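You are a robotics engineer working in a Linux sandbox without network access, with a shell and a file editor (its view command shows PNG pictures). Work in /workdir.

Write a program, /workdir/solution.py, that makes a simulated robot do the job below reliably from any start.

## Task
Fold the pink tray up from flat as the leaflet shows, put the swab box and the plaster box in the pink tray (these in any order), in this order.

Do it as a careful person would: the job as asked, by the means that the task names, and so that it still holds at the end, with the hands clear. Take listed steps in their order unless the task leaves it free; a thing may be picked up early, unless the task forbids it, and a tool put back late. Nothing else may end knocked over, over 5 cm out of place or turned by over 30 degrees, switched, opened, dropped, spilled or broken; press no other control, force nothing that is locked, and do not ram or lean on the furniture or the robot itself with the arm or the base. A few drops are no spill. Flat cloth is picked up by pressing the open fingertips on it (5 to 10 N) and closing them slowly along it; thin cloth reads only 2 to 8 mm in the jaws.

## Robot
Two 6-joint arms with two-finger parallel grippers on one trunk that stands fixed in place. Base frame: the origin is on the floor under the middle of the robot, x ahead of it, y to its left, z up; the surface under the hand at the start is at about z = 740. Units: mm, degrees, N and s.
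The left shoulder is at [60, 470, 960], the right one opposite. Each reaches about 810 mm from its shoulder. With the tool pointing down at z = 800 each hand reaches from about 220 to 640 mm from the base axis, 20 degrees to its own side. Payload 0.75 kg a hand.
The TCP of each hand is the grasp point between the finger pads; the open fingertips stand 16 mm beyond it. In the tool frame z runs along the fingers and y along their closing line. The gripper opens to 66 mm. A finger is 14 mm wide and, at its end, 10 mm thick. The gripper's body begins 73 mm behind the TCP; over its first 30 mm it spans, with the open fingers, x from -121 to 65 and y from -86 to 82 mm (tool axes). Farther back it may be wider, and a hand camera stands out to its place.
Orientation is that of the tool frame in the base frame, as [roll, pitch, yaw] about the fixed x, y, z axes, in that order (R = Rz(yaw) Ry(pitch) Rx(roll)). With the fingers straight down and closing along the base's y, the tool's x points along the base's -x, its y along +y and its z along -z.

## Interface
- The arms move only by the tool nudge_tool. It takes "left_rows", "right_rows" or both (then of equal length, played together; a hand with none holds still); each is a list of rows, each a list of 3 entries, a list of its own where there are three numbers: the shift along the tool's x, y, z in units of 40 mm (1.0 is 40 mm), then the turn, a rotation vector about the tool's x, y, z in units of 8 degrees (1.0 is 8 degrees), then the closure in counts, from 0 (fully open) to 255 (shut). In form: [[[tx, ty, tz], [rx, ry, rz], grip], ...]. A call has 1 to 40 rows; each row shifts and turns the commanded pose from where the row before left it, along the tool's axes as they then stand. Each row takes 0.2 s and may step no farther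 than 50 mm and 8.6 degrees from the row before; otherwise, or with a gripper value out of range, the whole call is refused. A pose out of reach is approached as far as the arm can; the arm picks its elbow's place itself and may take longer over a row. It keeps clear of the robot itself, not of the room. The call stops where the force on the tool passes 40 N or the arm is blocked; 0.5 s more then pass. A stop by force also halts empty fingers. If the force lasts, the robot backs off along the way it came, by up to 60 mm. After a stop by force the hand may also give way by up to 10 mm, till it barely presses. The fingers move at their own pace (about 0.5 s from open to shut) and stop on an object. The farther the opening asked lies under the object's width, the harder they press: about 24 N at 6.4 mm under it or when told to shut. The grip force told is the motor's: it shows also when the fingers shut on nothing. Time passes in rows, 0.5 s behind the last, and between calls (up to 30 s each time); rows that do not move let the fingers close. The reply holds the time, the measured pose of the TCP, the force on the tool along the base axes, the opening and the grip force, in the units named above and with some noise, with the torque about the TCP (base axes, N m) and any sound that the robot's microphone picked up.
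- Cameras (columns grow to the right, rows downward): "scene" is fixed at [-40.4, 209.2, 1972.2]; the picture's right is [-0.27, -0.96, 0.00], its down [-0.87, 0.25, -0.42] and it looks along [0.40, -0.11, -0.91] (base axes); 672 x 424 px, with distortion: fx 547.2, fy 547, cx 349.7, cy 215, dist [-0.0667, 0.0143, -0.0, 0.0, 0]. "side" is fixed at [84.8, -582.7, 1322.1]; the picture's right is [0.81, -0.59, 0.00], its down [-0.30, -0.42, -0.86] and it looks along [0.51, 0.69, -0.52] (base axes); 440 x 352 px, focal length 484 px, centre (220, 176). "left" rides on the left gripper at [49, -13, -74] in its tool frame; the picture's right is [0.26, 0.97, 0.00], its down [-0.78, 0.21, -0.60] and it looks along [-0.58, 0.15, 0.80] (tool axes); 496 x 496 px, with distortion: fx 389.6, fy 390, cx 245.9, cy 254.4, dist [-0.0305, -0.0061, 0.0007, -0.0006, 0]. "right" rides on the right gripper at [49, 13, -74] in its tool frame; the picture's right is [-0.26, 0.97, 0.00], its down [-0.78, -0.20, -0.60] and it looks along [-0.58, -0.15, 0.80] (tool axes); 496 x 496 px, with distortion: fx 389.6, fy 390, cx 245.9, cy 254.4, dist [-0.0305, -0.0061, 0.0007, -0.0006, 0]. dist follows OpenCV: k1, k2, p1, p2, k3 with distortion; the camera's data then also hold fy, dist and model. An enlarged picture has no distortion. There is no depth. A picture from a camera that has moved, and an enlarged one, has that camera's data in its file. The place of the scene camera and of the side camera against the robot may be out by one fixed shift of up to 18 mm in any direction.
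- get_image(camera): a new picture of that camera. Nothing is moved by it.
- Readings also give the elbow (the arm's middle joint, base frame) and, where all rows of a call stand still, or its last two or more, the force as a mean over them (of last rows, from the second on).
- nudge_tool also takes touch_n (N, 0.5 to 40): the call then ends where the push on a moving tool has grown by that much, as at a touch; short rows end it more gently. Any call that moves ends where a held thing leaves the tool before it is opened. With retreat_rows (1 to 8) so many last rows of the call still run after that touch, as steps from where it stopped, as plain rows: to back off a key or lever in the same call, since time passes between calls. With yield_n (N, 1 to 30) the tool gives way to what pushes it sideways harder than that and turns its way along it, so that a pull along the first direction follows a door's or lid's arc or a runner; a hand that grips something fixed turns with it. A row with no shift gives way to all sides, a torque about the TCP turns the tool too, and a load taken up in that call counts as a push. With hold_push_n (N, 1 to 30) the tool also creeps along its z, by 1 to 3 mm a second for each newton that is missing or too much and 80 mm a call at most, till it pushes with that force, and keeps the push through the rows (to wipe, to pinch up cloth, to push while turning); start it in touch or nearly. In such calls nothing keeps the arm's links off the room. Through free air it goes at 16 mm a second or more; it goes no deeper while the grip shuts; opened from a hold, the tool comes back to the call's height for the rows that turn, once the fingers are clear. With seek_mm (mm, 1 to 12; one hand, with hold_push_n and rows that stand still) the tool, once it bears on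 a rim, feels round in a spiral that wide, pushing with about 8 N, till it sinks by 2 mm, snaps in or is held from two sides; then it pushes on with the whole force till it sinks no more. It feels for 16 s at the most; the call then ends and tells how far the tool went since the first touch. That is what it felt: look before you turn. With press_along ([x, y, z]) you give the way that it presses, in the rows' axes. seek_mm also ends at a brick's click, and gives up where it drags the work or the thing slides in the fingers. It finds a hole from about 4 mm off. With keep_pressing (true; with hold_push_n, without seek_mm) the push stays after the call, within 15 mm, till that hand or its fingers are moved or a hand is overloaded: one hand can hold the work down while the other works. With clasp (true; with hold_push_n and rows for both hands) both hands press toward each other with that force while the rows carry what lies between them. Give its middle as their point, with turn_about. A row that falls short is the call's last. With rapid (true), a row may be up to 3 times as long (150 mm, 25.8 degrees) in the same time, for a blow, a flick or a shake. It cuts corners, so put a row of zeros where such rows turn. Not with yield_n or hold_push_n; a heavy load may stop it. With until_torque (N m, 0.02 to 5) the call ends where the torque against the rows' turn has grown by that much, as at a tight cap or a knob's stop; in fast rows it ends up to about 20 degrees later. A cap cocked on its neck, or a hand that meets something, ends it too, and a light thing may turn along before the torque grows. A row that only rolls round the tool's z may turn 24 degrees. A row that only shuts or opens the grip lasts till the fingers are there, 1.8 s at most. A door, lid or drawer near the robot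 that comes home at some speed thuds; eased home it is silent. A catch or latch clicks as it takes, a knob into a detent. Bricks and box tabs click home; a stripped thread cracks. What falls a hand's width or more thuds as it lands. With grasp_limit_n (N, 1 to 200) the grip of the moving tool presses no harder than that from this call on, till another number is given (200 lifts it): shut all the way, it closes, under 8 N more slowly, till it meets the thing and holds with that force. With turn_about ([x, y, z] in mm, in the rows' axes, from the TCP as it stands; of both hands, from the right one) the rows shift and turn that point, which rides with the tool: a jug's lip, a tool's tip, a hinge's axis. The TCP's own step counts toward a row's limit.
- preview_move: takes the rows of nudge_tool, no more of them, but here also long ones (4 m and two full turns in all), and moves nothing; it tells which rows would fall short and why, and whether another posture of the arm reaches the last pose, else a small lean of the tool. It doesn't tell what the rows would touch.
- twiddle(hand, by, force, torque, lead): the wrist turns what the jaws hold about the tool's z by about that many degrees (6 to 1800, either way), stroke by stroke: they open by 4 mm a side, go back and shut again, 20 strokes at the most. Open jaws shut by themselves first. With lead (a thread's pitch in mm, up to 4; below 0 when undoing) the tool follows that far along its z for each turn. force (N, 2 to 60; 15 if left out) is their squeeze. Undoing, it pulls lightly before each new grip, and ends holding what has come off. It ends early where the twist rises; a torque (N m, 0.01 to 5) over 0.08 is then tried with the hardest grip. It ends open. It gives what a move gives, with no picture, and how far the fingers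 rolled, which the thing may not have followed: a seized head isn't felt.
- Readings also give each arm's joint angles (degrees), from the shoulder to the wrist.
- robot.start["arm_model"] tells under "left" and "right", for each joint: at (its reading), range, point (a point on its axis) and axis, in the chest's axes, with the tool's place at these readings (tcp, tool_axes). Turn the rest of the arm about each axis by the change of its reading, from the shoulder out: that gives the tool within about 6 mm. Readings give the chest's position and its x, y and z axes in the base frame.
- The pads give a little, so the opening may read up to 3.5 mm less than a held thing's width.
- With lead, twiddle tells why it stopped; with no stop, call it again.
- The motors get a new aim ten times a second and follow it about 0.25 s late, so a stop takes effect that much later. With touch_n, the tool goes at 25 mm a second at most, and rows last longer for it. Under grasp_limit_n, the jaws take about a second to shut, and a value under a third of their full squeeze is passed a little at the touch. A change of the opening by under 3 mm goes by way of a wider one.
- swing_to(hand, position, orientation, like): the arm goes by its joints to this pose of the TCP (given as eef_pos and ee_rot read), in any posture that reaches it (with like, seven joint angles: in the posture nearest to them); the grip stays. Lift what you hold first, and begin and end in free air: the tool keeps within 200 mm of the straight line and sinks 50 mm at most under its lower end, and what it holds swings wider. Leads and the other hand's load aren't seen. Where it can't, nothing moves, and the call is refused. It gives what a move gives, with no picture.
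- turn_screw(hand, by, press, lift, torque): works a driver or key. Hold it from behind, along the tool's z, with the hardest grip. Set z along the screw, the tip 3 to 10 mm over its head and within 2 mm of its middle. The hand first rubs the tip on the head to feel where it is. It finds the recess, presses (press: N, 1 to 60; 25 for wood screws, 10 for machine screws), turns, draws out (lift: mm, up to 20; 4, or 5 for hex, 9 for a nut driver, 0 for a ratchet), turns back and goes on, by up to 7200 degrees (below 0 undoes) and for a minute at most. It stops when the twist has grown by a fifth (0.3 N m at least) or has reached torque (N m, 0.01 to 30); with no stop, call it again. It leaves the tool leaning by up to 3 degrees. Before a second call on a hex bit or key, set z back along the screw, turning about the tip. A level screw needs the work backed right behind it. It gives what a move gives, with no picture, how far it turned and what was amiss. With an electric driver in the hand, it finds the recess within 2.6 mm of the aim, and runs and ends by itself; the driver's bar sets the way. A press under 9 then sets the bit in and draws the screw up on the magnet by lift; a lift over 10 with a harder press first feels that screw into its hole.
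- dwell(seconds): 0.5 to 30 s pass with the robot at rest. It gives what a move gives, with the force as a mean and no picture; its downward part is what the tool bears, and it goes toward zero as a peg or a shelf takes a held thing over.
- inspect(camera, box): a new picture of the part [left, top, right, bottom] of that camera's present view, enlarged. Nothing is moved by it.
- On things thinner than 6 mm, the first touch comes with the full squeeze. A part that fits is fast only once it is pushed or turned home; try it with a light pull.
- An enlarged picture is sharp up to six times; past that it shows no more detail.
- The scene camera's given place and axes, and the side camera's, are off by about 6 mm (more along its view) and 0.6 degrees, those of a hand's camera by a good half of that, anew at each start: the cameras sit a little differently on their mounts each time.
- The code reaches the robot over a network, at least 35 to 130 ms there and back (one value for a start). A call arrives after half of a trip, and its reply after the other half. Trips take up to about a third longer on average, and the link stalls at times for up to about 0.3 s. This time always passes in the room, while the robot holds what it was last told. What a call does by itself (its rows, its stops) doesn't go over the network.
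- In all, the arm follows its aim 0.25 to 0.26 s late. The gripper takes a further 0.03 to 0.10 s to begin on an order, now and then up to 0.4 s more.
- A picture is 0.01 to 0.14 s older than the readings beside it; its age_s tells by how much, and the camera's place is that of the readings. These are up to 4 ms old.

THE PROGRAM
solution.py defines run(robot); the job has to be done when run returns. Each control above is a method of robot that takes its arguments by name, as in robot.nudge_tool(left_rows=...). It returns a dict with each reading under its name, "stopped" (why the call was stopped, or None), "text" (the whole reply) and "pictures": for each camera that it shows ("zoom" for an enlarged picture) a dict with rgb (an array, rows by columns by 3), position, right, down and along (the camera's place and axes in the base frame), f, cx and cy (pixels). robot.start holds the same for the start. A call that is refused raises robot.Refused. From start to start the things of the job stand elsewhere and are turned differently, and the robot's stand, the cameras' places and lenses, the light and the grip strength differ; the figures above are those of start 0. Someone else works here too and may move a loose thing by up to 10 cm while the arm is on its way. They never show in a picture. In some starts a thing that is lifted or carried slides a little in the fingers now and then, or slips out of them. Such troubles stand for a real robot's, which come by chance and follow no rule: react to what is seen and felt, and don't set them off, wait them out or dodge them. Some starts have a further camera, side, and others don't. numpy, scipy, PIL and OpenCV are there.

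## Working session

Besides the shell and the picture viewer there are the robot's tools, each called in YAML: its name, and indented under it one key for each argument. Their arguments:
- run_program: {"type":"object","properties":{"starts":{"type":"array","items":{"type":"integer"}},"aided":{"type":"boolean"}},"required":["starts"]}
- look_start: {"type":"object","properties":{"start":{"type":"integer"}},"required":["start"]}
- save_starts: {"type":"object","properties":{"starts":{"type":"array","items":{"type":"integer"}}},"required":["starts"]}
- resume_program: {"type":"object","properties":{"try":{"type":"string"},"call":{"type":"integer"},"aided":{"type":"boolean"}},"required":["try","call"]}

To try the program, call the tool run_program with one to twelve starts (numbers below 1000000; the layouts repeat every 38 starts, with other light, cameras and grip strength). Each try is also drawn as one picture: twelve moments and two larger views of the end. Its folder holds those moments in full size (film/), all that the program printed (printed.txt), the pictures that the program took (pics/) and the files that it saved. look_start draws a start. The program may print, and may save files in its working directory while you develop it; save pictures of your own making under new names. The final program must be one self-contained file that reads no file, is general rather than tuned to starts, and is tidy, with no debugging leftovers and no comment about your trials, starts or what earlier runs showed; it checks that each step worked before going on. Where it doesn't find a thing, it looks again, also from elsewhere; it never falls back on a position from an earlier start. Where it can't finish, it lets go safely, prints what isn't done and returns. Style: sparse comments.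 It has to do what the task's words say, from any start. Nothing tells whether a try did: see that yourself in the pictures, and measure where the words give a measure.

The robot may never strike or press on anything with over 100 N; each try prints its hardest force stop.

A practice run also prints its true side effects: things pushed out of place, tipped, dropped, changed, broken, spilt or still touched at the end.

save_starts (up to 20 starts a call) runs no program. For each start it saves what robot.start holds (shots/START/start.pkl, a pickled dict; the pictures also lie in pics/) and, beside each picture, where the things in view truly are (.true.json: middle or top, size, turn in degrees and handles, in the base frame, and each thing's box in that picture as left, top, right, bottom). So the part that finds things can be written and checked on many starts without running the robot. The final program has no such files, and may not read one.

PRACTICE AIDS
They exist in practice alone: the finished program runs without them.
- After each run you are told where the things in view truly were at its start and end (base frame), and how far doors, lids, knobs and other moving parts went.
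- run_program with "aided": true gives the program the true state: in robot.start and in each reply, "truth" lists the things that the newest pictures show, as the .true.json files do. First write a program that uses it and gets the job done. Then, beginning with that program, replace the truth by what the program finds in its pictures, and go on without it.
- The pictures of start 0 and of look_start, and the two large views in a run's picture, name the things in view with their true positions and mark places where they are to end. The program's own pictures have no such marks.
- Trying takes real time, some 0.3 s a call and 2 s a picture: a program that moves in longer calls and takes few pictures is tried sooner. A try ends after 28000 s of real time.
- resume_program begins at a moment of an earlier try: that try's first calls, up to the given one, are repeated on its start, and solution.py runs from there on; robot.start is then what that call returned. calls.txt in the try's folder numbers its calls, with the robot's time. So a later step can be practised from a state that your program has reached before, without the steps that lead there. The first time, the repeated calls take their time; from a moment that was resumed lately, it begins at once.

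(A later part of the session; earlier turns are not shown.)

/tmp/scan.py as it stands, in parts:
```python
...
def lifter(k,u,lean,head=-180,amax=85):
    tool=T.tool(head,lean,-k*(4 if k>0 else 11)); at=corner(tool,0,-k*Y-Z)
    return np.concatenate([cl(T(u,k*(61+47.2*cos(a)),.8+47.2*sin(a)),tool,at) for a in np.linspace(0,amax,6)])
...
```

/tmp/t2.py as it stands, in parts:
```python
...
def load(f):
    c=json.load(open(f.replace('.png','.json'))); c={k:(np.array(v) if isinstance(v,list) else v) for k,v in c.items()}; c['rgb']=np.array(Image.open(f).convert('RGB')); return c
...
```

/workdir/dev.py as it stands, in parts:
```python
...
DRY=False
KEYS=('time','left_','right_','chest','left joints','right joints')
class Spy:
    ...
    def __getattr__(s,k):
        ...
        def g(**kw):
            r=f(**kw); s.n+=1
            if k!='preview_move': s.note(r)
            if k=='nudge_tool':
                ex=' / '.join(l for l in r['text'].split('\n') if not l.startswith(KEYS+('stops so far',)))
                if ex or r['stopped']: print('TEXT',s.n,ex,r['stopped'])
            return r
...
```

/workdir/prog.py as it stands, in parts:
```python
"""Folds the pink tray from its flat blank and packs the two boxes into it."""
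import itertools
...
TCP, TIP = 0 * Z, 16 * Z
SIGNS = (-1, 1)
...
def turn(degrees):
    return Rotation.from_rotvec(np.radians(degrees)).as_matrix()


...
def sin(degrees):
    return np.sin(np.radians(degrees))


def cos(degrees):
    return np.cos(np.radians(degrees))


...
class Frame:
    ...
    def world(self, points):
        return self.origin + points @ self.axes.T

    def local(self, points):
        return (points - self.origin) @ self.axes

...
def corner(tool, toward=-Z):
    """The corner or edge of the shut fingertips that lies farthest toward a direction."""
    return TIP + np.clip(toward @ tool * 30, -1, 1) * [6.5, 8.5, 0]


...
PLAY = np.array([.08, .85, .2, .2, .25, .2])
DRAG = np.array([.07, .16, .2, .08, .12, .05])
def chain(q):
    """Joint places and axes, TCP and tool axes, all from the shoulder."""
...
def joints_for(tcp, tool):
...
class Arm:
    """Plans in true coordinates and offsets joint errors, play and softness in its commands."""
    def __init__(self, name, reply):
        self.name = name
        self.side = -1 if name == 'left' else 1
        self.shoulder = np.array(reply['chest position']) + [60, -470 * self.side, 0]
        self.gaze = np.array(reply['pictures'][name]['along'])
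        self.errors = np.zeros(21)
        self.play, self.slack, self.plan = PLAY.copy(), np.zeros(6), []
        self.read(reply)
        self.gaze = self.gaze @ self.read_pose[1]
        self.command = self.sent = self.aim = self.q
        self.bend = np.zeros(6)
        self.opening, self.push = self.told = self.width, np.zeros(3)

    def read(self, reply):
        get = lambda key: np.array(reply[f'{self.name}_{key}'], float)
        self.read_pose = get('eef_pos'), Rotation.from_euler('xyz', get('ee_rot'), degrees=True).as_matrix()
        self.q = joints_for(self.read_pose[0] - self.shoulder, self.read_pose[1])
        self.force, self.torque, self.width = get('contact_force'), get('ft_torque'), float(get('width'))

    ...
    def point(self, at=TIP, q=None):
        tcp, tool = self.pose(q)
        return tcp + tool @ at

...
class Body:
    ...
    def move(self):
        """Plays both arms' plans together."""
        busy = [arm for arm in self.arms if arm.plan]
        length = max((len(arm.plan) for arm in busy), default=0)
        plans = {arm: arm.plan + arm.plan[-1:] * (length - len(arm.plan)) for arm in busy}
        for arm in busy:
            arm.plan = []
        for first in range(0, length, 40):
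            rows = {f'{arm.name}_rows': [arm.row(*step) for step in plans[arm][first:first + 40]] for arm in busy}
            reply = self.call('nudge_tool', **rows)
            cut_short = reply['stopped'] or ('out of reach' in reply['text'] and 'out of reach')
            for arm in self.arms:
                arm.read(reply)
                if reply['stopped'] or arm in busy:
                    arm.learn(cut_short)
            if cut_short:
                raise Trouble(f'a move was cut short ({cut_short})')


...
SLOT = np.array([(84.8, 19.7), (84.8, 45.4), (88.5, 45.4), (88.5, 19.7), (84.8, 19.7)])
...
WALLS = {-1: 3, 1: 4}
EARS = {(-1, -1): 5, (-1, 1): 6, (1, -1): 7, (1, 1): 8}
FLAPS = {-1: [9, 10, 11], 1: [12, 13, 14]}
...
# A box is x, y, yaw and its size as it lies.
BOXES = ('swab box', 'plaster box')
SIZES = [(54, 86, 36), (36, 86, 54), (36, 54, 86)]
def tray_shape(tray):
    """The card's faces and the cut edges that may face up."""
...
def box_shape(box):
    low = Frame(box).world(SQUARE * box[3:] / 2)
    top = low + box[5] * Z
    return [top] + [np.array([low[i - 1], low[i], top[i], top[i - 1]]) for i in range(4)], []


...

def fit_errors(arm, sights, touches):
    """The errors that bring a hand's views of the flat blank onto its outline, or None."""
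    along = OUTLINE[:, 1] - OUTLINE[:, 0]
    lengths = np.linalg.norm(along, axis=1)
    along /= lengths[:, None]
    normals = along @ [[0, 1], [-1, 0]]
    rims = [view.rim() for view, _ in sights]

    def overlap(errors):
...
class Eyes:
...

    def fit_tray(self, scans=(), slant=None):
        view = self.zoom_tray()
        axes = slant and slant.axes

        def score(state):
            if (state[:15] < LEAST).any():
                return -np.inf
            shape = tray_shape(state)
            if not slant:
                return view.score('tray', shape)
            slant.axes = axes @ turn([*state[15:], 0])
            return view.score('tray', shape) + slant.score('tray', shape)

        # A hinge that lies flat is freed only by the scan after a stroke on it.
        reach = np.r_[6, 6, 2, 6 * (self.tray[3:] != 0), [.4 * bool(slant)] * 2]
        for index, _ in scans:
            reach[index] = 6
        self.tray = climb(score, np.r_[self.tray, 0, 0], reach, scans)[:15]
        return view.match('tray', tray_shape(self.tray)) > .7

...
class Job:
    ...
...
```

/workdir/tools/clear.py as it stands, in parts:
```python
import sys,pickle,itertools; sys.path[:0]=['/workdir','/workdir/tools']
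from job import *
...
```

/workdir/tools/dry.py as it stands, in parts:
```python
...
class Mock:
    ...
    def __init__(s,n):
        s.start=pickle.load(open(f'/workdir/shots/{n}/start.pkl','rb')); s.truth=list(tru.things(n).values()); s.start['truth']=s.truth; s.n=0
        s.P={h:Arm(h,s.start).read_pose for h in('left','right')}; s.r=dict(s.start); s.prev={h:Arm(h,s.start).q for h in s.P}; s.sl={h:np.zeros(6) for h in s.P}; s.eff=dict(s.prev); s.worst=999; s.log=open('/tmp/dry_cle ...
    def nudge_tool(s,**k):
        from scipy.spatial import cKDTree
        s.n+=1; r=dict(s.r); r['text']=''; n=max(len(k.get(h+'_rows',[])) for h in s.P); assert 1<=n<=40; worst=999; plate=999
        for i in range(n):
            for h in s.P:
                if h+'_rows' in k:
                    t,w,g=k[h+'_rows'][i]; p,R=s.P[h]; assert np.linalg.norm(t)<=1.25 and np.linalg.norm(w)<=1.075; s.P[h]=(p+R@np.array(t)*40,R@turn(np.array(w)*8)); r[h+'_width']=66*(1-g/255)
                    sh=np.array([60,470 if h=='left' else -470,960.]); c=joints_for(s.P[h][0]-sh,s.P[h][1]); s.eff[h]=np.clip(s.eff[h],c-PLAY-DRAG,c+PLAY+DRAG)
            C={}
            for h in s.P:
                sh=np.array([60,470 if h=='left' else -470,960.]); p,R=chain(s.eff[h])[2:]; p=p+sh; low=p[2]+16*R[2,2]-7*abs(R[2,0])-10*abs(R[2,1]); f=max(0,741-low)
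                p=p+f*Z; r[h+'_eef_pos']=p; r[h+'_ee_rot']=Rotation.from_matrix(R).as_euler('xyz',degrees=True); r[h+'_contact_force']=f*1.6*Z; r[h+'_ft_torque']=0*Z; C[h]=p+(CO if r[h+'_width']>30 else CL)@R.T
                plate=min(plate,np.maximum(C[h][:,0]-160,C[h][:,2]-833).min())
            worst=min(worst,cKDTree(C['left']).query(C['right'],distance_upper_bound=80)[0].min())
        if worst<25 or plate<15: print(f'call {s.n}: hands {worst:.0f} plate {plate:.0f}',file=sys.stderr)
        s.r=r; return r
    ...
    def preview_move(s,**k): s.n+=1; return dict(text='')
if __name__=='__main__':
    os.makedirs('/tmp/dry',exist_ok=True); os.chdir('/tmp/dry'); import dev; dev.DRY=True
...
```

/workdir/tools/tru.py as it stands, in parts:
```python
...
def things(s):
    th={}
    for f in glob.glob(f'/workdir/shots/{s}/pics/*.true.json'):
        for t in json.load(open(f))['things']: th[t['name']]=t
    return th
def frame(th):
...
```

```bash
            reach(HALF_LENGTH * X + edge - (12 - k) * slope(90 - lean), lean, 66 * np.clip(1.5 * k - .5, 0, 1))
        self.move()
        for before, after in zip(ROLL, ROLL[1:]):
            for outer, top, inner, along, slack in np.linspace(before, after, 5)[1:]:
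                way = outer + top + inner
                lean = np.interp(way, [90, 130], [-2, min(10, 90 - outer)])
                apex, past = foot + PANELS[0] * slope(outer), way > 180 - lean
                point = apex + PANELS[1] * slope(outer + top) + (along - 8.5 * past) * slope(way) + .8 * slope(way - 90)
                reach(point, lean, np.clip((apex - point) @ slope(-lean) + .8 + slack, 6, 66), 8.5 * (not past))
            move()
        arm.line(tray(EAR_HINGE, 0, 9), tray.tool(90), opening=5, rows=6)
        arm.line(opening=0)
        arm.wait(3)
        move()
        if arm.width > 7.5:
            arm.line(tray(EAR_HINGE, 0, 11), push=8 * Z, rows=4)
            arm.wait(2)
            move()
        arm.line(arm.point(), push=0 * Z, rows=2)
        arm.wait(1)
        move()
        arm.line(arm.point() - 2 * Z, push=-10 * Z, rows=4)
        arm.line(opening=4)
        arm.wait(4)
        move()
        arm.line(arm.point(), push=0 * Z, rows=3)
        arm.line(opening=10)
        arm.wait(2)
        move()
        arm.line(arm.point(q=arm.aim) - 8 * tray.axes[:, 0] + 8 * Z, opening=66, rows=3)
        arm.wait(2)
        move()
        arm.rise(85)
        self.move()

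    def seat_tabs(self, arm, u, v, force):
        tray = Frame(self.eyes.tray, arm.side)
        arm.swing(tray(u, v, 80), tray.tool(-90, 2), opening=0)
        arm.line(tray(u, v, 51), step=6)
        self.move()
        self.press([arm], force, 48)
        arm.wait(2)
        self.move()
        arm.rise(75)
        self.move()

    def hover(self, arm, name, point, tool):
        """Looks at a box from just above it and gives its pose as this hand sees it."""
        arm.swing(point + 110 * Z - 30 * tool[:, 2], tool, opening=66)
        view, box = self.eyes.from_hand(arm, point - 45 * tool[:, 2] + 15 * Z, tool), self.eyes.boxes[name]
        seen = fit_box(view, name, box)
        if view.match(name, box_shape(seen)) < .4 or np.abs(seen - box).max() > 14:
            raise Trouble(f'the {name} is not where it was')
        return seen

    def slide_box(self, name, arm, tool, goal):
        box = self.eyes.boxes[name]
        seen = self.hover(arm, name, Frame(box)(0, 0, box[5]), tool)
        top = Frame(seen)(0, 0, box[5]) - 8 * unit(Frame(goal).origin - Frame(box).origin)
        arm.line(top + 25 * Z, at=corner(tool), opening=0, rows=4)
        arm.line(top + 5 * Z, at=corner(tool), step=6)
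        self.move()
        self.press([arm], 7, box[5])
        self.slide([arm], box, goal, 7)

    def grasp_poses(self, box, way, lean, slot):
        box_frame, tray, height = Frame(box), Frame(self.eyes.tray), box[5] - GRIP_DEPTH
        return ((box_frame(0, 0, height), box_frame.tool(90 * way, 0, lean * way)),
                (tray(slot, 0, height + CARD), tray.tool(-90, 0, -lean)))

    def lower(self, arm, point, tool):
        arm.line(point + 12 * Z, tool, step=8)
        arm.line(point, step=4)
        arm.wait(1)
        self.move()
        if arm.point()[2] > point[2] + 8:
            raise Trouble('something is in the way below the hand')

    def pack(self, name, arm, *grasp):
        box = self.eyes.boxes[name]
        point, tool = self.grasp_poses(box, *grasp)[0]
        take, put = self.grasp_poses(self.hover(arm, name, point + GRIP_DEPTH * Z, tool), *grasp)
        arm.line(take[0] + (GRIP_DEPTH + 14) * Z, take[1], step=8)
        self.move()
        self.lower(arm, *take)
        arm.line(opening=box[3] - 12)
        arm.wait(4)
        self.move()
        if abs(arm.width - box[3] + 1) > 5:
            raise Trouble(f'the fingers missed the {name}')
        try:
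            arm.line(take[0] + CARRY * Z, step=9)
            self.move()
            arm.swing(put[0] + CARRY * Z, put[1])
            arm.wait(1)
            self.move()
            self.lower(arm, *put)
        except Trouble:
            arm.forget()
            if arm.width > box[3] - 6:
                arm.rise(take[0][2] - TABLE + CARRY, 8)
                arm.swing(take[0] + CARRY * Z, take[1])
                self.lower(arm, *take)
            raise
        arm.line(opening=box[3] + 6)
        arm.wait(3)
        arm.rise(80, 7)
        self.move()


# ---------------------------------------------------------------- the job

# Room on the table for the flat blank and the fingers: least u, most u and most v, on the lifting arm's side.
WORK_ROOM = np.array([(-152, 152, 117), (-228, 228, 68), (-5, 48, 143)])
SHIFTS = np.array(sorted(itertools.product(range(-200, 201, 10), repeat=2), key=np.linalg.norm)[3:])


class Job:
    def __init__(self, robot):
        self.body = Body(robot)
        self.eyes = Eyes(self.body)
        self.hands = Hands(self.body, self.eyes)
        self.to_do = ['folding the tray'] + [f'packing the {name}' for name in BOXES]

    def attempt(self, stroke, *arguments):
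        try:
            stroke(*arguments)
            return True
        except Trouble as trouble:
            print(f'{stroke.__name__}: {trouble}')
            self.hands.let_go()
            return False

    def look_round(self):
        self.eyes.follow_tray()
        self.eyes.survey()

    def choose_bench(self):
        """The place for the folding: within both arms' reach and clear of the things on either side."""
        offset = np.mean([arm.errors[12:14] for arm in self.body.arms], 0)
        band = MAP[np.abs(MAP[:, 0, 0] - offset[0] - BENCH_X - 30) < 110]
        crowd = np.minimum(self.eyes.cluttered(band + 50 * Z).sum(0), 6)

        def cost(y):
            return crowd @ np.exp((200 - np.abs(band[0, :, 1] - offset[1] - y)) / 35) + (y / 40) ** 2

        y = min(np.r_[-90:-19:5, 20:101:5], key=cost)
        self.bench, self.lifter = np.r_[offset + [BENCH_X, y], -90], self.body.on(-y)

    def room(self, box, tray):
        u, v = Frame(tray, self.lifter.side).local(footprint(box)).T[:2, :, None]
        return np.max([WORK_ROOM[:, 0] - u, u - WORK_ROOM[:, 1], np.abs(v) - WORK_ROOM[:, 2]], 0).min()

    def taken(self, points, name):
        """Which points lie in the other box or in the tray's walls."""
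        other = next(box for key, box in self.eyes.boxes.items() if key != name)
        hit = (np.abs(Frame(other).local(points)[:, :2]) < other[3:5] / 2).all(1)
        if self.eyes.tray[3:].max() < 45:
            return hit
        reach = np.abs(Frame(self.eyes.tray).local(points)[:, :2])
        return hit | ((reach < [HALF_LENGTH + 4, HALF_WIDTH + 6]).all(1) & (reach > [INSIDE - 1, HALF_WIDTH - 3]).any(1))

    def shift_box(self, name, good):
        """Slides a box to the nearest free place that is good."""
        box = self.eyes.boxes[name]

        def blocked(box):
            points = footprint(box, 4)
            return (self.taken(points, name) | self.eyes.cluttered(points)).sum()

        for shift in SHIFTS:
            goal = box + np.r_[shift, np.zeros(4)]
            path = np.linspace(box, goal, int(np.linalg.norm(shift) / 15) + 2)
            if blocked(goal) or not good(goal) or max(map(blocked, path)) > blocked(box):
                continue
            tops = [Frame(place)(0, 0, box[5]) for place in (box, goal)]
            for lean, arm in itertools.product(range(6, 48, 3), self.body.arms):
                way = arm.shoulder - tops[0]
                tool = Frame([0, 0, np.degrees(np.arctan2(way[1], way[0]))]).tool(0, lean)
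                if all(arm.reaches(arm.solve(top, tool, give=0), 5) for top in tops):
                    self.attempt(self.hands.slide_box, name, arm, tool, goal)
                    self.look_round()
                    return True
        return False

    def clear_room(self, tray, margin=0):
        for _ in range(8):
            in_way = [name for name, box in self.eyes.boxes.items() if self.room(box, tray) < margin]
            if not any(self.shift_box(name, lambda box: self.room(box, tray) > margin + wish)
                       for wish in (10, 4) for name in in_way):
                return

    def bring_to_bench(self):
        for _ in range(5):
            self.clear_room(self.bench, 4)
            miss = self.eyes.tray[:3] - self.bench
            if -5 < miss[0] < 8 and abs(miss[1]) < 18 and abs(miss[2]) < 4 and self.eyes.touches[self.lifter]:
                return
            self.attempt(self.hands.drag, self.bench)
            self.look_round()
        raise Trouble('the blank does not stay where it can be folded')

    def stroke(self, stroke, *arguments, scans=(), peek=None):
        """Clears the room for a stroke on the tray, makes it and sees what came of it."""
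        if (np.abs(self.eyes.tray[:3] - self.bench) > [38, 45, 10]).any() or self.eyes.tray[0] < self.bench[0] - 9:
            self.bring_to_bench()
        if self.eyes.tray[WALLS[1]] < 45:
            self.clear_room(self.eyes.tray.copy(), -3)
        worked, slant = self.attempt(stroke, *arguments), None
        if peek:
            arm, spot, heading = peek
            tray = Frame(self.eyes.tray, arm.side)
            self.eyes.aside(self.hands.other(arm))
            slant = self.eyes.peek(arm, tray(*spot), tray.tool(heading))
        self.eyes.follow_tray(scans, slant)
        if not worked:
            self.eyes.survey()

    def raise_wall(self, end):
        hinge, ears = WALLS[end], [EARS[end, side] for side in SIGNS]
        scans = [(hinge, np.arange(0, 101, 5))]
        peek = self.hands.other(self.lifter), (90, 60 * end, 0), -15
        preloads = itertools.cycle((6, 3, 9, 5, 8, 1) if end > 0 else (10, 13, 8, 11, 6))
        over = 178 if end > 0 else 168
        for _ in range(10):
            angle = self.eyes.tray[hinge]
            if angle > (79 if over < 190 else 73):
                return
            if angle < 19:
                self.stroke(self.hands.lift_wall, self.lifter, end, next(preloads), scans=scans, peek=peek)
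                continue
            over = min(over + (88 - angle) * (angle > 60), 192)
            self.stroke(self.hands.fold_wall, self.lifter, end, over, peek=peek,
                        scans=scans + [(ears, [(a, a) for a in range(-40, 11, 8)])])
        raise Trouble('a long wall does not stay up')

    def tuck_ear(self, side, end):
        hinge, over = EARS[end, side], 170
        for _ in range(5):
            angle = self.eyes.tray[hinge]
            if angle > 78:
                return
            over = min(over + (90 - angle) * (angle > 50), 184)
            self.stroke(self.hands.fold_ear, self.body.on(side), end, over, scans=[(hinge, np.arange(-40, 131, 6))])
        raise Trouble('an ear does not stay in')

    def close_side(self, side):
        arm, hinges, clicks = self.body.on(side), FLAPS[side], self.body.clicks
        look = dict(scans=[(hinges, FLAP_STATES)], peek=(arm, (140, 0, 0), 90))
        preloads = itertools.cycle((9, 7, 11, 5, 13))
        presses = [(86, 0, 14), (84, 30, 18), (84, -30, 18), (82, 0, 24), (88, 0, 24)]
        for _ in range(14):
            angles = self.eyes.tray[hinges]
            if angles.sum() < 200 and flap_edge(angles)[1] < 14:
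                self.stroke(self.hands.lift_flap, arm, next(preloads), **look)
            elif angles.sum() < 200:
                self.stroke(self.hands.roll_flap, arm, **look)
            elif self.body.clicks >= clicks + 2:
                return
            elif presses:
                self.stroke(self.hands.seat_tabs, arm, *presses.pop(0), scans=look['scans'])
            else:
                return print('The tabs of one side were not heard to click home.')
        raise Trouble('a side does not close')

    def fold(self):
        self.eyes.park()
        self.eyes.find_tray()
        self.eyes.gauge()
        self.eyes.calibrate(False)
        self.look_round()
        self.choose_bench()
        self.bring_to_bench()
        self.eyes.calibrate(True)
        self.bench[0] = BENCH_X + np.mean([arm.errors[12] for arm in self.body.arms])
        self.bring_to_bench()
        for end in SIGNS:
            self.raise_wall(end)
        for side, end in itertools.product((1, -1), repeat=2):
            self.tuck_ear(side, end)
        for _ in range(3):
            self.stroke(self.hands.straighten, self.lifter)
            if min(self.eyes.tray[list(WALLS.values())]) > 78:
                break
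        for side in 1, -1:
            self.close_side(side)

    def stowed(self, name):
        corners = Frame(self.eyes.tray).local(footprint(self.eyes.boxes[name]))
        return (np.abs(corners[:, :2]) < [INSIDE + 6, HALF_WIDTH + 6]).all()

    def slots(self, name):
        """Where along the tray a box and the fingers round it have room."""
        other = next(key for key in BOXES if key != name)
        if not self.stowed(other):
            return [-38, 38]
        u = Frame(self.eyes.tray).local(footprint(self.eyes.boxes[other]))[:, 0]
        gaps = (-INSIDE, u.min()), (u.max(), INSIDE)
        return [(low + high) / 2 for low, high in gaps if high - low > self.eyes.boxes[name][3] + 24]

    def grasps(self, name, box):
        """Ways to take a box and set it into the tray, each with its cost."""
        fingers = Frame(box).world(np.array(list(itertools.product((-47, -40, -33, 33, 40, 47), (-11, 11), [0]))))
        if self.taken(fingers, name).any():
            return
        for arm, way, slot in itertools.product(self.body.arms, SIGNS, self.slots(name)):
            for lean in range(0, 36, 5):
                poses = self.hands.grasp_poses(box, way, lean, slot)
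                joints = [arm.solve(*pose, give=7) for pose in poses]
                if all(arm.reaches(q, 2) for q in joints):
                    tilts = [np.linalg.norm(turn_of(arm.pose(q)[1].T @ tool)) for q, (_, tool) in zip(joints, poses)]
                    rim = poses[0][0] + (HAND_RIM - TIP) @ poses[0][1].T
                    risk = self.eyes.cluttered(rim[rim[:, 2] < TABLE + 150]).sum()
                    yield lean + 3 * sum(tilts) + 8 * risk + 12 * (slot * arm.side < 0), arm, way, lean, slot

    def pack(self):
        self.look_round()
        for _ in range(12):
            outside = [name for name in BOXES if not self.stowed(name)]
            self.to_do = [f'packing the {name}' for name in outside]
            if not outside:
                return
            names = outside if self.slots(outside[0]) else [name for name in BOXES if name not in outside]
            ways = [(cost, name, *way) for name in names for cost, *way in self.grasps(name, self.eyes.boxes[name])]
            if ways:
                name, *way = min(ways, key=lambda way: way[0])[1:]
                if not self.attempt(self.hands.pack, name, *way):
                    self.eyes.fallen.add(name)
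                self.look_round()
            elif not any(self.shift_box(name, lambda box: any(way[0] < 50 for way in self.grasps(name, box)))
                         for name in names):
                break
        raise Trouble('a box cannot be brought into the tray')


def run(robot):
    job = Job(robot)
    try:
        job.fold()
        job.to_do.pop(0)
        job.pack()
        print('The tray is folded and holds both boxes.')
    except Trouble as trouble:
        print(f'Stopped because {trouble}. Not done: {", ".join(job.to_do)}.')
        try:
            job.hands.let_go()
        except Trouble as trouble:
            print(f'At the end {trouble}.')
EOF
python - <<'EOF'
s=open('/workdir/src/b_see.py').read()
old=s[s.index("    def park(self, *arms):"):s.index("    def scene(self):")]
s=s.replace(old,'''    def aside(self, arm):
        level = Frame(LEVEL, arm.side)
        spot = level(400, 285, 170)
        if np.linalg.norm(arm.point(q=arm.aim) - spot) > 40:
            arm.rise(110)
            arm.swing(spot, level.tool(-90, 4))

    def park(self):
        for arm in self.body.arms:
            self.aside(arm)
        self.body.move()

''').replace("self.park(arm)","self.park()")
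open('/workdir/src/b_see.py','w').write(s)
EOF
cat > tools/build.sh <<'EOF'
#!/bin/bash
# build.sh -> prog.py ; build.sh dev -> solution.py wraps prog with logging ; build.sh final -> solution.py = prog.py
cd /workdir; (cat src/a_core.py; echo; echo; cat src/b_see.py; echo; echo; cat src/c_work.py) > prog.py
[ "$1" = final ] && cp prog.py solution.py
[ "$1" = dev ] && (cat prog.py; echo; echo "import sys; sys.path.insert(0,'/workdir'); import spy; run=spy.wrap(globals())") > solution.py
true
EOF
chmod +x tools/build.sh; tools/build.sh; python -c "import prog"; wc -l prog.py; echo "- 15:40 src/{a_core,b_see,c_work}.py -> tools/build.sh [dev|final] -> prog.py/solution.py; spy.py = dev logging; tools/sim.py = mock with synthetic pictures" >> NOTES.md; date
```

```text
1277 prog.py
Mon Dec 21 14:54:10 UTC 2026
```

```bash
cd /workdir && cat > spy.py <<'EOF'
"""practice harness: log.txt (one line per stroke/look) and calls.log (one line per move)"""
import sys,time,pickle
import numpy as np
N='front wall,back wall,left front ear,right front ear,left back ear,right back ear,left outer wall,left wall top,left inner wall,right outer wall,right wall top,right inner wall'.split(',')
KEYS=('time','left_','right_','chest','left joints','right joints','stops so far')
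def f(a,d=0): return '['+' '.join(f'{x:.{d}f}' for x in np.ravel(a))+']'
class Spy:
    def __init__(s,r): s._r=r; s.n=0; s.start=r.start; s.Refused=r.Refused; s.T={}; s.t=0; s.note(r.start)
    def note(s,r):
        s.now={t['name'].replace('pink tray ','').replace('pink ',''):t for t in r.get('truth',[])}; s.T.update(s.now); s.t=r.get('time',s.t)
    def __getattr__(s,k):
        def g(**kw):
            r=getattr(s._r,k)(**kw); s.n+=1; s.note(r)
            ex=' / '.join(l for l in r['text'].split('\n') if not l.startswith(KEYS))
            if (k=='nudge_tool' and ex) or 'heard' in ex or r['stopped']: print('  TEXT',s.n,ex[:200],r['stopped'])
            return r
        return g
    def pose(s):
        if 'tray' not in s.T: return np.zeros(3)
        t=s.T['tray']; c=np.array(t['centre'][:2]); y=t['yaw']; y=y if y<0 else y-180
        a=np.radians(y); u=np.array([np.cos(a),np.sin(a)]); num=den=0
        for n,p in s.now.items():
            if 'wall' in n and ('left' in n or 'right' in n) and 'pivot' in p and 'tray' in s.now:
                d=np.array(p['pivot'][:2])-c; l=d@u; num+=l*(u[0]*d[1]-u[1]*d[0]); den+=l*l
        return np.r_[c,y+(np.degrees(num/den) if den else 0)]
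    def angles(s): return np.array([s.T.get(n,{}).get('now',0) for n in N])
    def box(s,n):
        t=s.T.get(n); return np.r_[t['centre'],t['yaw']%180,t['tilt']] if t else np.zeros(5)
def wrap(g):
    run,Body,Job,Eyes,Frame=(g[k] for k in('run','Body','Job','Eyes','Frame')); S={}
    def patch(c,name,new):
        old=getattr(c,name); setattr(c,name,lambda *a,**k:new(old,*a,**k))
    def init(old,job,robot): old(job,robot); S['job']=job
    def move(old,body):
        busy=[a for a in body.arms if a.plan]; fr=sys._getframe(2)
        if fr.f_code.co_name=='move': fr=fr.f_back
        try: old(body)
        finally:
            r=S['r']; T=Frame(S['job'].eyes.tray); A=r.angles()
            if busy:
                S['log'].write(f"{r.n} {fr.f_code.co_name}:{fr.f_lineno} "+' '.join(f"{a.name[0]}{f(T.local(a.point()))} e{f((a.point()-a.point(q=a.aim))@T.axes)} F{f(-a.force@T.axes)} w{a.width:.0f}" for a in busy)+f" | {f(r.pose())} {f(A)}"+''.join(' '+f(r.box(n)) for n in('swab box','plaster box') if n in r.now and S.get('name') in('pack','slide_box'))+'\n')
                S['trace'].append(A)
    def attempt(old,job,stroke,*args):
        S['trace']=[]; S['name']=stroke.__name__; r=S['r']; n=r.n
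        ok=old(job,stroke,*args); tr=np.array(S['trace'] or [r.angles()]); ch=np.flatnonzero(np.ptp(tr,axis=0)>9)
        print(f"{n}-{r.n} t{r.t:.0f} {stroke.__name__}",*[a.name if hasattr(a,'name') else f(a) if np.ndim(a)==1 else '' if np.ndim(a) else a if isinstance(a,str) else f'{a:.0f}' for a in args],'' if ok else 'FAILED',' '.join(''.join(w[0] for w in N[i].split()).upper()+f'^{tr[:,i].max():.0f}' for i in ch))
        return ok
    def fit_tray(old,e,*a):
        ok=old(e,*a); r=S['r']; d=e.tray[3:]-r.angles()
        print(f"    see {f(e.tray[:3])} d{f(e.tray[:3]-r.pose(),1)} "+(f"true{f(r.angles())} "+' '.join(f'{i}:{x:+.0f}' for i,x in enumerate(d) if abs(x)>4) if r.T else f(e.tray[3:]))+f" m{S.get('m',0):.2f}",'' if ok else 'NOMATCH'); return ok
    def match(old,v,*a): S['m']=old(v,*a); S.setdefault('ms',{})[a[0]]=S['m']; return S['m']
    def survey(old,e):
        old(e); r=S['r']; off=(e.tray[:3]-r.pose())[:2]
        print('    boxes',*[f"{f(b)} m{S['ms'][n]:.2f}"+(f" d{f(np.r_[b[:2]-off-r.box(n)[:2],(b[2]-r.box(n)[3]+90)%180-90])} z{r.box(n)[2]:.0f} t{r.box(n)[4]:.0f}" if r.T else '') for n,b in e.boxes.items()])
    def hover(old,h,arm,name,*a):
        b=old(h,arm,name,*a); print(f"    hover d{f((b-h.eyes.boxes[name])[:3],1)} m{S['m']:.2f}"); return b
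    def bench(old,job): old(job); print('bench',f(job.bench),job.lifter.name,'shift',f(job.eyes.shift))
    fe=g['fit_errors']
    def fit_errors(arm,sights,touches):
        e=fe(arm,sights,touches); print('  cal',arm.name,len(sights),None if e is None else f"off{f(e[:6],1)} sag{f(e[7:11],2)} bp{f(e[12:15],1)} mp{f(e[15:18],1)}"); return e
    g['fit_errors']=fit_errors
    for c,n,new in((Job,'__init__',init),(Body,'move',move),(Job,'attempt',attempt),(Eyes,'fit_tray',fit_tray),(g['View'],'match',match),(Eyes,'survey',survey),(g['Hands'],'hover',hover),(Job,'choose_bench',bench)): patch(c,n,new)
    def spied(robot):
        out=sys.stdout; sys.stdout=open('log.txt','w',buffering=1); S.update(r=Spy(robot),log=open('calls.log','w',buffering=1),trace=[]); t=time.time()
        try: run(S['r'])
        finally: print(f"END calls {S['r'].n} t{S['r'].t:.0f} real {time.time()-t:.0f} cpu {time.process_time():.0f} clicks {S['job'].body.clicks}"); sys.stdout=out
    spied.S=S
    return spied
EOF
cat > tools/sim.py <<'EOF'
"""mock robot with drawn pictures and scripted folding: checks code paths, reach and clearances. sim.py N [N..]"""
import sys,os,pickle,runpy; sys.path[:0]=['/workdir','/workdir/tools']
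import cv2; cv2.setNumThreads(1)
import prog,spy,tru
from prog import *
from scipy.spatial import cKDTree
def cloud(side):
    B=[((-25,25),(-65-side,65+side),(-103,-73)),((-121,0),(-27,27),(-130,-73)),((30,65),(-25,25),(-100,-70)),((-30,30),(-40,40),(-200,-100)),((-20,20),(-20-side*1.5,20+side*1.5),(-70,-35))]
    return np.concatenate([np.stack(np.meshgrid(*[np.linspace(*r,max(2,int((r[1]-r[0])/12)+1)) for r in b]),-1).reshape(-1,3) for b in B])
CL,CO=cloud(0),cloud(21)
def gap(P,b,z0=0):
    l=Frame(b).local(P)-[0,0,(b[5]+z0)/2]; return (np.abs(l)-np.r_[b[3:5],b[5]-z0]/2).max(1).min()
class Mock:
    Refused=RuntimeError
    def __init__(s,n):
        s.rng=np.random.default_rng(n); s.start=pickle.load(open(f'/workdir/shots/{n}/start.pkl','rb')); th={}
        for k in(n%38+76,n%38+38,n%38,n): th.update(tru.things(k))
        c,y=tru.frame(th); s.tray=np.r_[c,y,np.zeros(12)]; s.boxes={b:np.r_[th[b]['centre'][:2],th[b]['yaw'],54,86,36] for b in BOXES}
        P=[t['centre'] for k,t in th.items() if 'pack' in k and t['yaw']>0]
        bx,by=th['sale burst']['centre'][:2] if 'sale burst' in th else (max(P,key=lambda p:p[1])[0]+53,max(P,key=lambda p:p[1])[1]+745) if P else (530,325)
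        s.obst={'burst':(np.r_[bx,by,0,4,112,137],40,(200,170,20)),'stand':(np.r_[bx,by,0,30,30,20],0,(90,70,30)),'tile':(np.r_[bx-193,by+27,0,5,36,64],0,(200,200,200)),'pack':(np.r_[bx-53,by-795,4,44,184,72],0,(30,30,30))}
        s.foot=bx+143; s.err=s.rng.normal(0,1,3)*[12,12,8]; s.n=0; s.held={}
        s.P={h:Arm(h,s.start).read_pose for h in('left','right')}; s.now=dict(s.P); s.r={k:v for k,v in s.start.items() if k!='pictures'}; s.eff={h:Arm(h,s.start).q for h in s.P}
        s.mount={h:((s.start['pictures'][h]['position']-s.P[h][0])@s.P[h][1],s.P[h][1].T@np.stack([s.start['pictures'][h][k] for k in('right','down','along')],1)) for h in s.P}
        s.worst={}; s.name=''; s.heard=''
    def truth(s):
        T=[dict(name='pink tray',centre=[*s.tray[:2],741],yaw=s.tray[2],tilt=0)]+[dict(name='pink tray '+n,now=a) for n,a in zip(spy.N,s.tray[3:])]
        return T+[dict(name=n,centre=[*b[:2],758],yaw=b[2],tilt=0) for n,b in s.boxes.items()]
    def near(s,what,d):
        if d<s.worst.get(what,(999,))[0]: s.worst[what]=(d,sys._getframe(6).f_code.co_name+'/'+s.name,s.n)
    def nudge_tool(s,**k):
        s.n+=1; r=dict(s.r); r['text']=s.heard; s.heard=''; n=max(len(k.get(h+'_rows',[])) for h in s.P); assert 1<=n<=40; r['time']=r['time']+.2*n+.6
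        for i in range(n):
            C={}
            for h in s.P:
                sh=np.array([60,470 if h=='left' else -470,960.]); w=r[h+'_width']
                if h+'_rows' in k:
                    t,o,g=k[h+'_rows'][i]; p,R=s.P[h]; assert np.linalg.norm(t)<=1.25 and np.linalg.norm(o)<=1.075; s.P[h]=(p+R@np.array(t)*40,R@turn(np.array(o)*8)); w=66*(1-g/255)
                    c=joints_for(s.P[h][0]-sh,s.P[h][1]); s.eff[h]=np.clip(s.eff[h],c-PLAY-DRAG,c+PLAY+DRAG)
                p,R=chain(s.eff[h])[2:]; p=p+sh; tip=p+R@corner(R); floor=741.6; T=Frame(s.tray).local(tip); side=1 if T[0]>0 else -1
                if w<3 and abs(abs(T[0])-88)<14 and abs(T[1])<60 and s.tray[FLAPS[side]].sum()>200: floor=788
                for name,b in s.boxes.items():
                    l=Frame(b).local(p+R@TIP)
                    if (abs(l[:2])<b[3:5]/2).all() and h not in s.held:
                        if w<3 and l[2]>15: floor=776
                        elif w<53<r[h+'_width'] and l[2]<30: s.held[h]=name
                if h in s.held:
                    s.boxes[s.held[h]][:3]=*(p+R@TIP)[:2],np.degrees(np.arctan2(R[1,1],R[0,1]))
                    if w>55: del s.held[h]
                    w=max(w,53.5)
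                f=max(0,floor-tip[2]); p=p+f*Z; s.now[h]=p,R; r[h+'_width']=w
                r[h+'_eef_pos']=p; r[h+'_ee_rot']=Rotation.from_matrix(R).as_euler('xyz',degrees=True); r[h+'_contact_force']=f*1.6*Z; r[h+'_ft_torque']=0*Z; C[h]=P=p+(CO if w>30 else CL)@R.T
                s.near('plate',np.maximum(P[:,0]-160,P[:,2]-833).min()); s.near('leaflet',((s.foot+(P[:,2]-740)*.727-P[:,0])*.81).min())
                for o,(b,z0,_) in s.obst.items(): s.near(o,gap(P,b,z0))
                for b in s.boxes.values():
                    if s.name not in('pack','slide_box'): s.near('box',gap(np.r_[P,p+np.array([(x,y*(w/2+8.5+(16-z)*.25),z) for x in(-7,7) for y in SIGNS for z in(16,0,-16)])@R.T],b))
                if s.name in('pack','slide_box') and s.tray[3]>45: s.near('tray',gap(P[:-60],np.r_[s.tray[:3],182,122,48]))
            s.near('hands',cKDTree(C['left']).query(C['right'],distance_upper_bound=80)[0].min())
        r['truth']=s.truth(); s.r=r; return r
    def draw(s,c,size,place):
        im=np.full((*size,3),45,np.uint8); A=np.stack([c[k] for k in('right','down','along')],1)
        def px(P):
            d=(np.array(P,float)-place)@A; o=[]
            for a,b in zip(d,np.roll(d,-1,0)):
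                if a[2]>20: o.append(a)
                if (a[2]>20)!=(b[2]>20): o.append(a+(b-a)*(20-a[2])/(b[2]-a[2]))
            d=np.array(o).reshape(-1,3); return np.round((d[:,:2]/d[:,2:]*c['f']+[c['cx'],c['cy']]).clip(-2e4,2e4)*16).astype(np.int32)
        def fill(P,col):
            q=px(P)
            if len(q): cv2.fillPoly(im,[q],col,cv2.LINE_AA,4)
        fill([(s.foot-423,-900,740),(s.foot-423,900,740),(900,900,740),(900,-900,740)],(125,100,66)); fill([(s.foot,-300,740),(s.foot,300,740),(s.foot+193,300,1005),(s.foot+193,-300,1005)],(170,170,170))
        for b,z0,col in s.obst.values():
            for F in box_shape(b)[0]: fill(np.maximum(F,[-1e3,-1e3,740+z0]),col)
        faces,cuts=tray_shape(s.tray)
        for F in faces: fill(F+.8*Z,(150,107,111))
        for u,v in itertools.product(SIGNS,SIGNS):
            if s.tray[FLAPS[u]].sum()<10: fill(Frame(s.tray).world(np.c_[SLOT*[u,v],[1.6]*5]),(125,100,66))
        for F in cuts:
            if F[0,2]>760:
                q=px(F)
                if len(q): cv2.polylines(im,[q[:len(F)]],False,(80,57,59),1,cv2.LINE_AA,4)
        for (n,b),col in zip(s.boxes.items(),((88,120,92),(165,110,58))):
            for F in box_shape(b)[0]: fill(F,col)
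        s.n+=1; return dict(c,rgb=im)
    def get_image(s,camera):
        c={k:v for k,v in s.start['pictures'][camera].items() if k not in('dist','fy')}; size=c['rgb'].shape[:2]; place=c['position']+s.err
        if camera!='scene':
            p,R=s.now[camera]; place=c['position']=p+R@s.mount[camera][0]; c['right'],c['down'],c['along']=(R@s.mount[camera][1]).T
        return dict(text='',stopped=None,truth=s.truth(),pictures={camera:s.draw(c,size,place)})
    def inspect(s,camera,box):
        c={k:v for k,v in s.start['pictures'][camera].items() if k not in('dist','fy')}; H,W=c['rgb'].shape[:2]; k=min(W/(box[2]-box[0]),H/(box[3]-box[1]))
        c.update(f=c['f']*k,cx=(c['cx']-box[0])*k,cy=(c['cy']-box[1])*k)
        return dict(text='',stopped=None,truth=s.truth(),pictures={'zoom':s.draw(c,(int((box[3]-box[1])*k),int((box[2]-box[0])*k)),c['position']+s.err)})
M=None
def script(name,effect):
    old=getattr(Hands,name)
    def new(h,*a):
        M.name=name; before=h.eyes.tray.copy(); boxes={n:b.copy() for n,b in h.eyes.boxes.items()}
        try: old(h,*a)
        finally: M.name=''
        effect(M.tray,before,boxes,*a)
        if name not in('pack','slide_box','drag'): M.tray[0]+=1.2
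    new.__name__=name; setattr(Hands,name,new)
def put(a,i,v): a[i]=v
luck=lambda:M.rng.random()<.8
script('drag',lambda t,b,B,goal:put(t,slice(0,3),t[:3]+goal-b[:3]))
script('slide_box',lambda t,b,B,n,arm,tool,goal:put(M.boxes[n],slice(0,2),M.boxes[n][:2]+goal[:2]-B[n][:2]))
script('lift_wall',lambda t,b,B,arm,end,p:luck() and put(t,WALLS[end],33))
script('fold_wall',lambda t,b,B,arm,end,o:put(t,[WALLS[end],EARS[end,1],EARS[end,-1]],(83,-30,-30)))
script('fold_ear',lambda t,b,B,arm,end,o:put(t,EARS[end,arm.side],90))
script('straighten',lambda *a:0); script('pack',lambda *a:0)
script('lift_flap',lambda t,b,B,arm,p:luck() and put(t,FLAPS[arm.side],(7,14,0)))
script('roll_flap',lambda t,b,B,arm:put(t,FLAPS[arm.side],(90,86,94)))
script('seat_tabs',lambda *a:setattr(M,'heard','heard: click, click'))
if __name__=='__main__':
    run=spy.wrap(vars(prog))
    for n in map(int,sys.argv[1:]):
        os.makedirs(f'/tmp/sim/{n}',exist_ok=True); os.chdir(f'/tmp/sim/{n}'); M=Mock(n); run(M); L=open('log.txt').read()
        print(n,*[l[:110] for l in L.split('\n') if l.startswith(('bench','Stopped','END')) or ': ' in l and 'TEXT' not in l],f"slides {L.count('slide_box')} drags {L.count(' drag ')}",*[f'{k} {d:.0f} {w}' for k,(d,w,c) in M.worst.items() if d<{'box':4,'plate':10}.get(k,12)],sep=' | ',flush=True)
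EOF
time python tools/sim.py 0; cut -c1-180 /tmp/sim/0/log.txt
```

```text
0 | bench [380 21 -90] left shift [-1 0 2] | END calls 330 t860 real 80 cpu 84 clicks 4 | slides 1 drags 1 | box -0 <lambda>/ | tray 4 <lambda>/pack
    see [388 94 -112] d[-2.8 2.0 0.1] true[0 0 0 0 0 0 0 0 0 0 0 0]  m0.98 
  cal left 3 off[0.1 0.1 -0.1 -0.0 0.0 0.0] sag[0.01 0.01 -0.01 0.02] bp[-2.8 1.5 0.3] mp[-0.5 0.4 -0.2]
  cal right 3 off[0.2 0.1 -0.0 0.1 -0.1 0.1] sag[-0.01 0.01 0.02 0.09] bp[-0.7 1.0 -0.4] mp[-0.6 0.1 -0.2]
    see [388 94 -112] d[-3.0 2.2 0.1] true[0 0 0 0 0 0 0 0 0 0 0 0]  m0.99 
    boxes [541 12 -36 54 86 36] m1.00 d[-0 -0 -0] z758 t0 [538 -132 -23 54 86 36] m1.00 d[-1 0 1] z758 t0
bench [380 21 -90] left shift [-1 0 2]
    hover d[0.6 1.0 0.6] m0.99
22-36 t53 slide_box swab box right  [561 -8 -36 54 86 36]  
    see [388 94 -112] d[-3.0 2.2 0.1] true[0 0 0 0 0 0 0 0 0 0 0 0]  m0.99 
    boxes [561 -8 -36 54 86 36] m1.00 d[-0 0 0] z758 t0 [538 -132 -23 54 86 36] m1.00 d[-1 0 1] z758 t0
41-63 t88 drag [380 21 -90]  
    see [380 21 -90] d[-3.0 2.1 -0.0] true[0 0 0 0 0 0 0 0 0 0 0 0]  m0.99 
    boxes [561 -8 -36 54 86 36] m1.00 d[-0 0 0] z758 t0 [538 -132 -23 54 86 36] m1.00 d[-1 0 1] z758 t0
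  cal left 10 off[-0.0 0.0 -0.2 -0.0 -0.1 0.0] sag[-0.01 0.08 0.05 0.01] bp[-2.5 1.9 -0.4] mp[-0.6 0.1 0.4]
  cal right 10 off[-0.0 0.1 -0.2 -0.0 -0.1 0.0] sag[-0.01 0.08 0.04 0.06] bp[-3.2 2.5 0.2] mp[-0.8 -0.2 0.3]
100-108 t185 lift_wall left -1 10  
    see [381 21 -90] d[-3.0 2.1 0.1] true[33 0 0 0 0 0 0 0 0 0 0 0]  m0.99 
112-119 t221 fold_wall left -1 168  
    see [383 21 -90] d[-3.0 2.4 0.1] true[83 0 -30 -30 0 0 0 0 0 0 0 0]  m0.98 
123-131 t259 lift_wall left 1 6  
    see [383 21 -90] d[-3.9 2.3 0.2] true[83 0 -30 -30 0 0 0 0 0 0 0 0]  m0.98 
135-143 t295 lift_wall left 1 3  
    see [385 21 -90] d[-2.7 2.3 0.1] true[83 0 -30 -30 0 0 0 0 0 0 0 0]  m0.98 
147-155 t331 lift_wall left 1 9  
    see [386 21 -90] d[-3.6 2.3 -0.0] true[83 33 -30 -30 0 0 0 0 0 0 0 0]  m0.98 
159-166 t369 fold_wall left 1 178  
    see [387 21 -90] d[-3.7 2.1 -0.0] true[83 83 -30 -30 -30 -30 0 0 0 0 0 0]  m0.98 
171-179 t417 fold_ear right 1 170  
    see [388 21 -90] d[-3.2 2.1 -0.0] true[83 83 -30 -30 -30 90 0 0 0 0 0 0]  m0.98 
181-189 t455 fold_ear right -1 170  
    see [390 21 -90] d[-3.3 2.1 0.0] true[83 83 -30 90 -30 90 0 0 0 0 0 0]  m0.98 
191-199 t496 fold_ear left 1 170  
    see [391 21 -90] d[-2.8 2.1 0.0] true[83 83 -30 90 90 90 0 0 0 0 0 0]  m0.98 
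201-209 t535 fold_ear left -1 170  
    see [392 21 -90] d[-3.3 1.7 0.0] true[83 83 90 90 90 90 0 0 0 0 0 0]  m0.98 
211-216 t568 straighten left  
    see [394 21 -90] d[-2.8 2.1 0.0] true[83 83 90 90 90 90 0 0 0 0 0 0]  m0.98 
218-226 t604 lift_flap right 9  
    see [395 21 -90] d[-2.8 2.1 0.0] true[83 83 90 90 90 90 0 0 0 7 14 0]  m0.99 
230-248 t660 roll_flap right  
    see [396 21 -90] d[-2.8 2.1 0.0] true[83 83 90 90 90 90 0 0 0 90 86 94] 10:+4 m0.99 
252-256 t683 seat_tabs right 86 0 14  
  TEXT 257 heard: click, click None
    see [396 21 -90] d[-3.9 2.4 -0.4] true[83 83 90 90 90 90 0 0 0 90 86 94] 3:-5 m0.98 
258-266 t716 lift_flap left 9  
    see [399 21 -90] d[-2.7 2.4 0.1] true[83 83 90 90 90 90 7 14 0 90 86 94] 3:-5 5:-5 m1.00 
270-288 t773 roll_flap left  
    see [399 21 -90] d[-3.9 2.4 0.0] true[83 83 90 90 90 90 90 86 94 90 86 94] 3:-5 m0.99 
292-296 t795 seat_tabs left 86 0 14  
  TEXT 297 heard: click, click None
    see [401 21 -90] d[-2.8 2.2 0.0] true[83 83 90 90 90 90 90 86 94 90 86 94] 3:-5 m1.00 
    see [401 21 -90] d[-2.8 2.2 0.0] true[83 83 90 90 90 90 90 86 94 90 86 94] 3:-5 m1.00 
    boxes [561 -8 -36 54 86 36] m1.00 d[-1 0 0] z758 t0 [538 -132 -23 54 86 36] m1.00 d[-1 0 1] z758 t0
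    hover d[1.0 0.0 -0.4] m1.00
302-311 t825 pack plaster box right 1 0 38  
    see [401 21 -90] d[-2.8 2.2 0.0] true[83 83 90 90 90 90 90 86 94 90 86 94] 3:-5 m0.94 
    boxes [561 -8 -36 54 86 36] m1.00 d[-1 0 0] z758 t0 [399 -18 -90 54 86 36] m0.98 d[-0 0 0] z758 t0
    hover d[0.3 -0.3 -0.1] m0.99
316-325 t854 pack swab box right -1 30 -36  
    see [401 21 -90] d[-2.8 2.2 0.0] true[83 83 90 90 90 90 90 86 94 90 86 94] 3:-5 m0.83 
    boxes [400 56 -90 54 86 36] m1.00 d[-0 -0 0] z758 t0 [399 -18 -90 54 86 36] m0.98 d[-0 0 0] z758 t0
The tray is folded and holds both boxes.
END calls 330 t860 real 80 cpu 84 clicks 4
real	1m21.453s
user	1m21.516s
sys	0m2.389s
```

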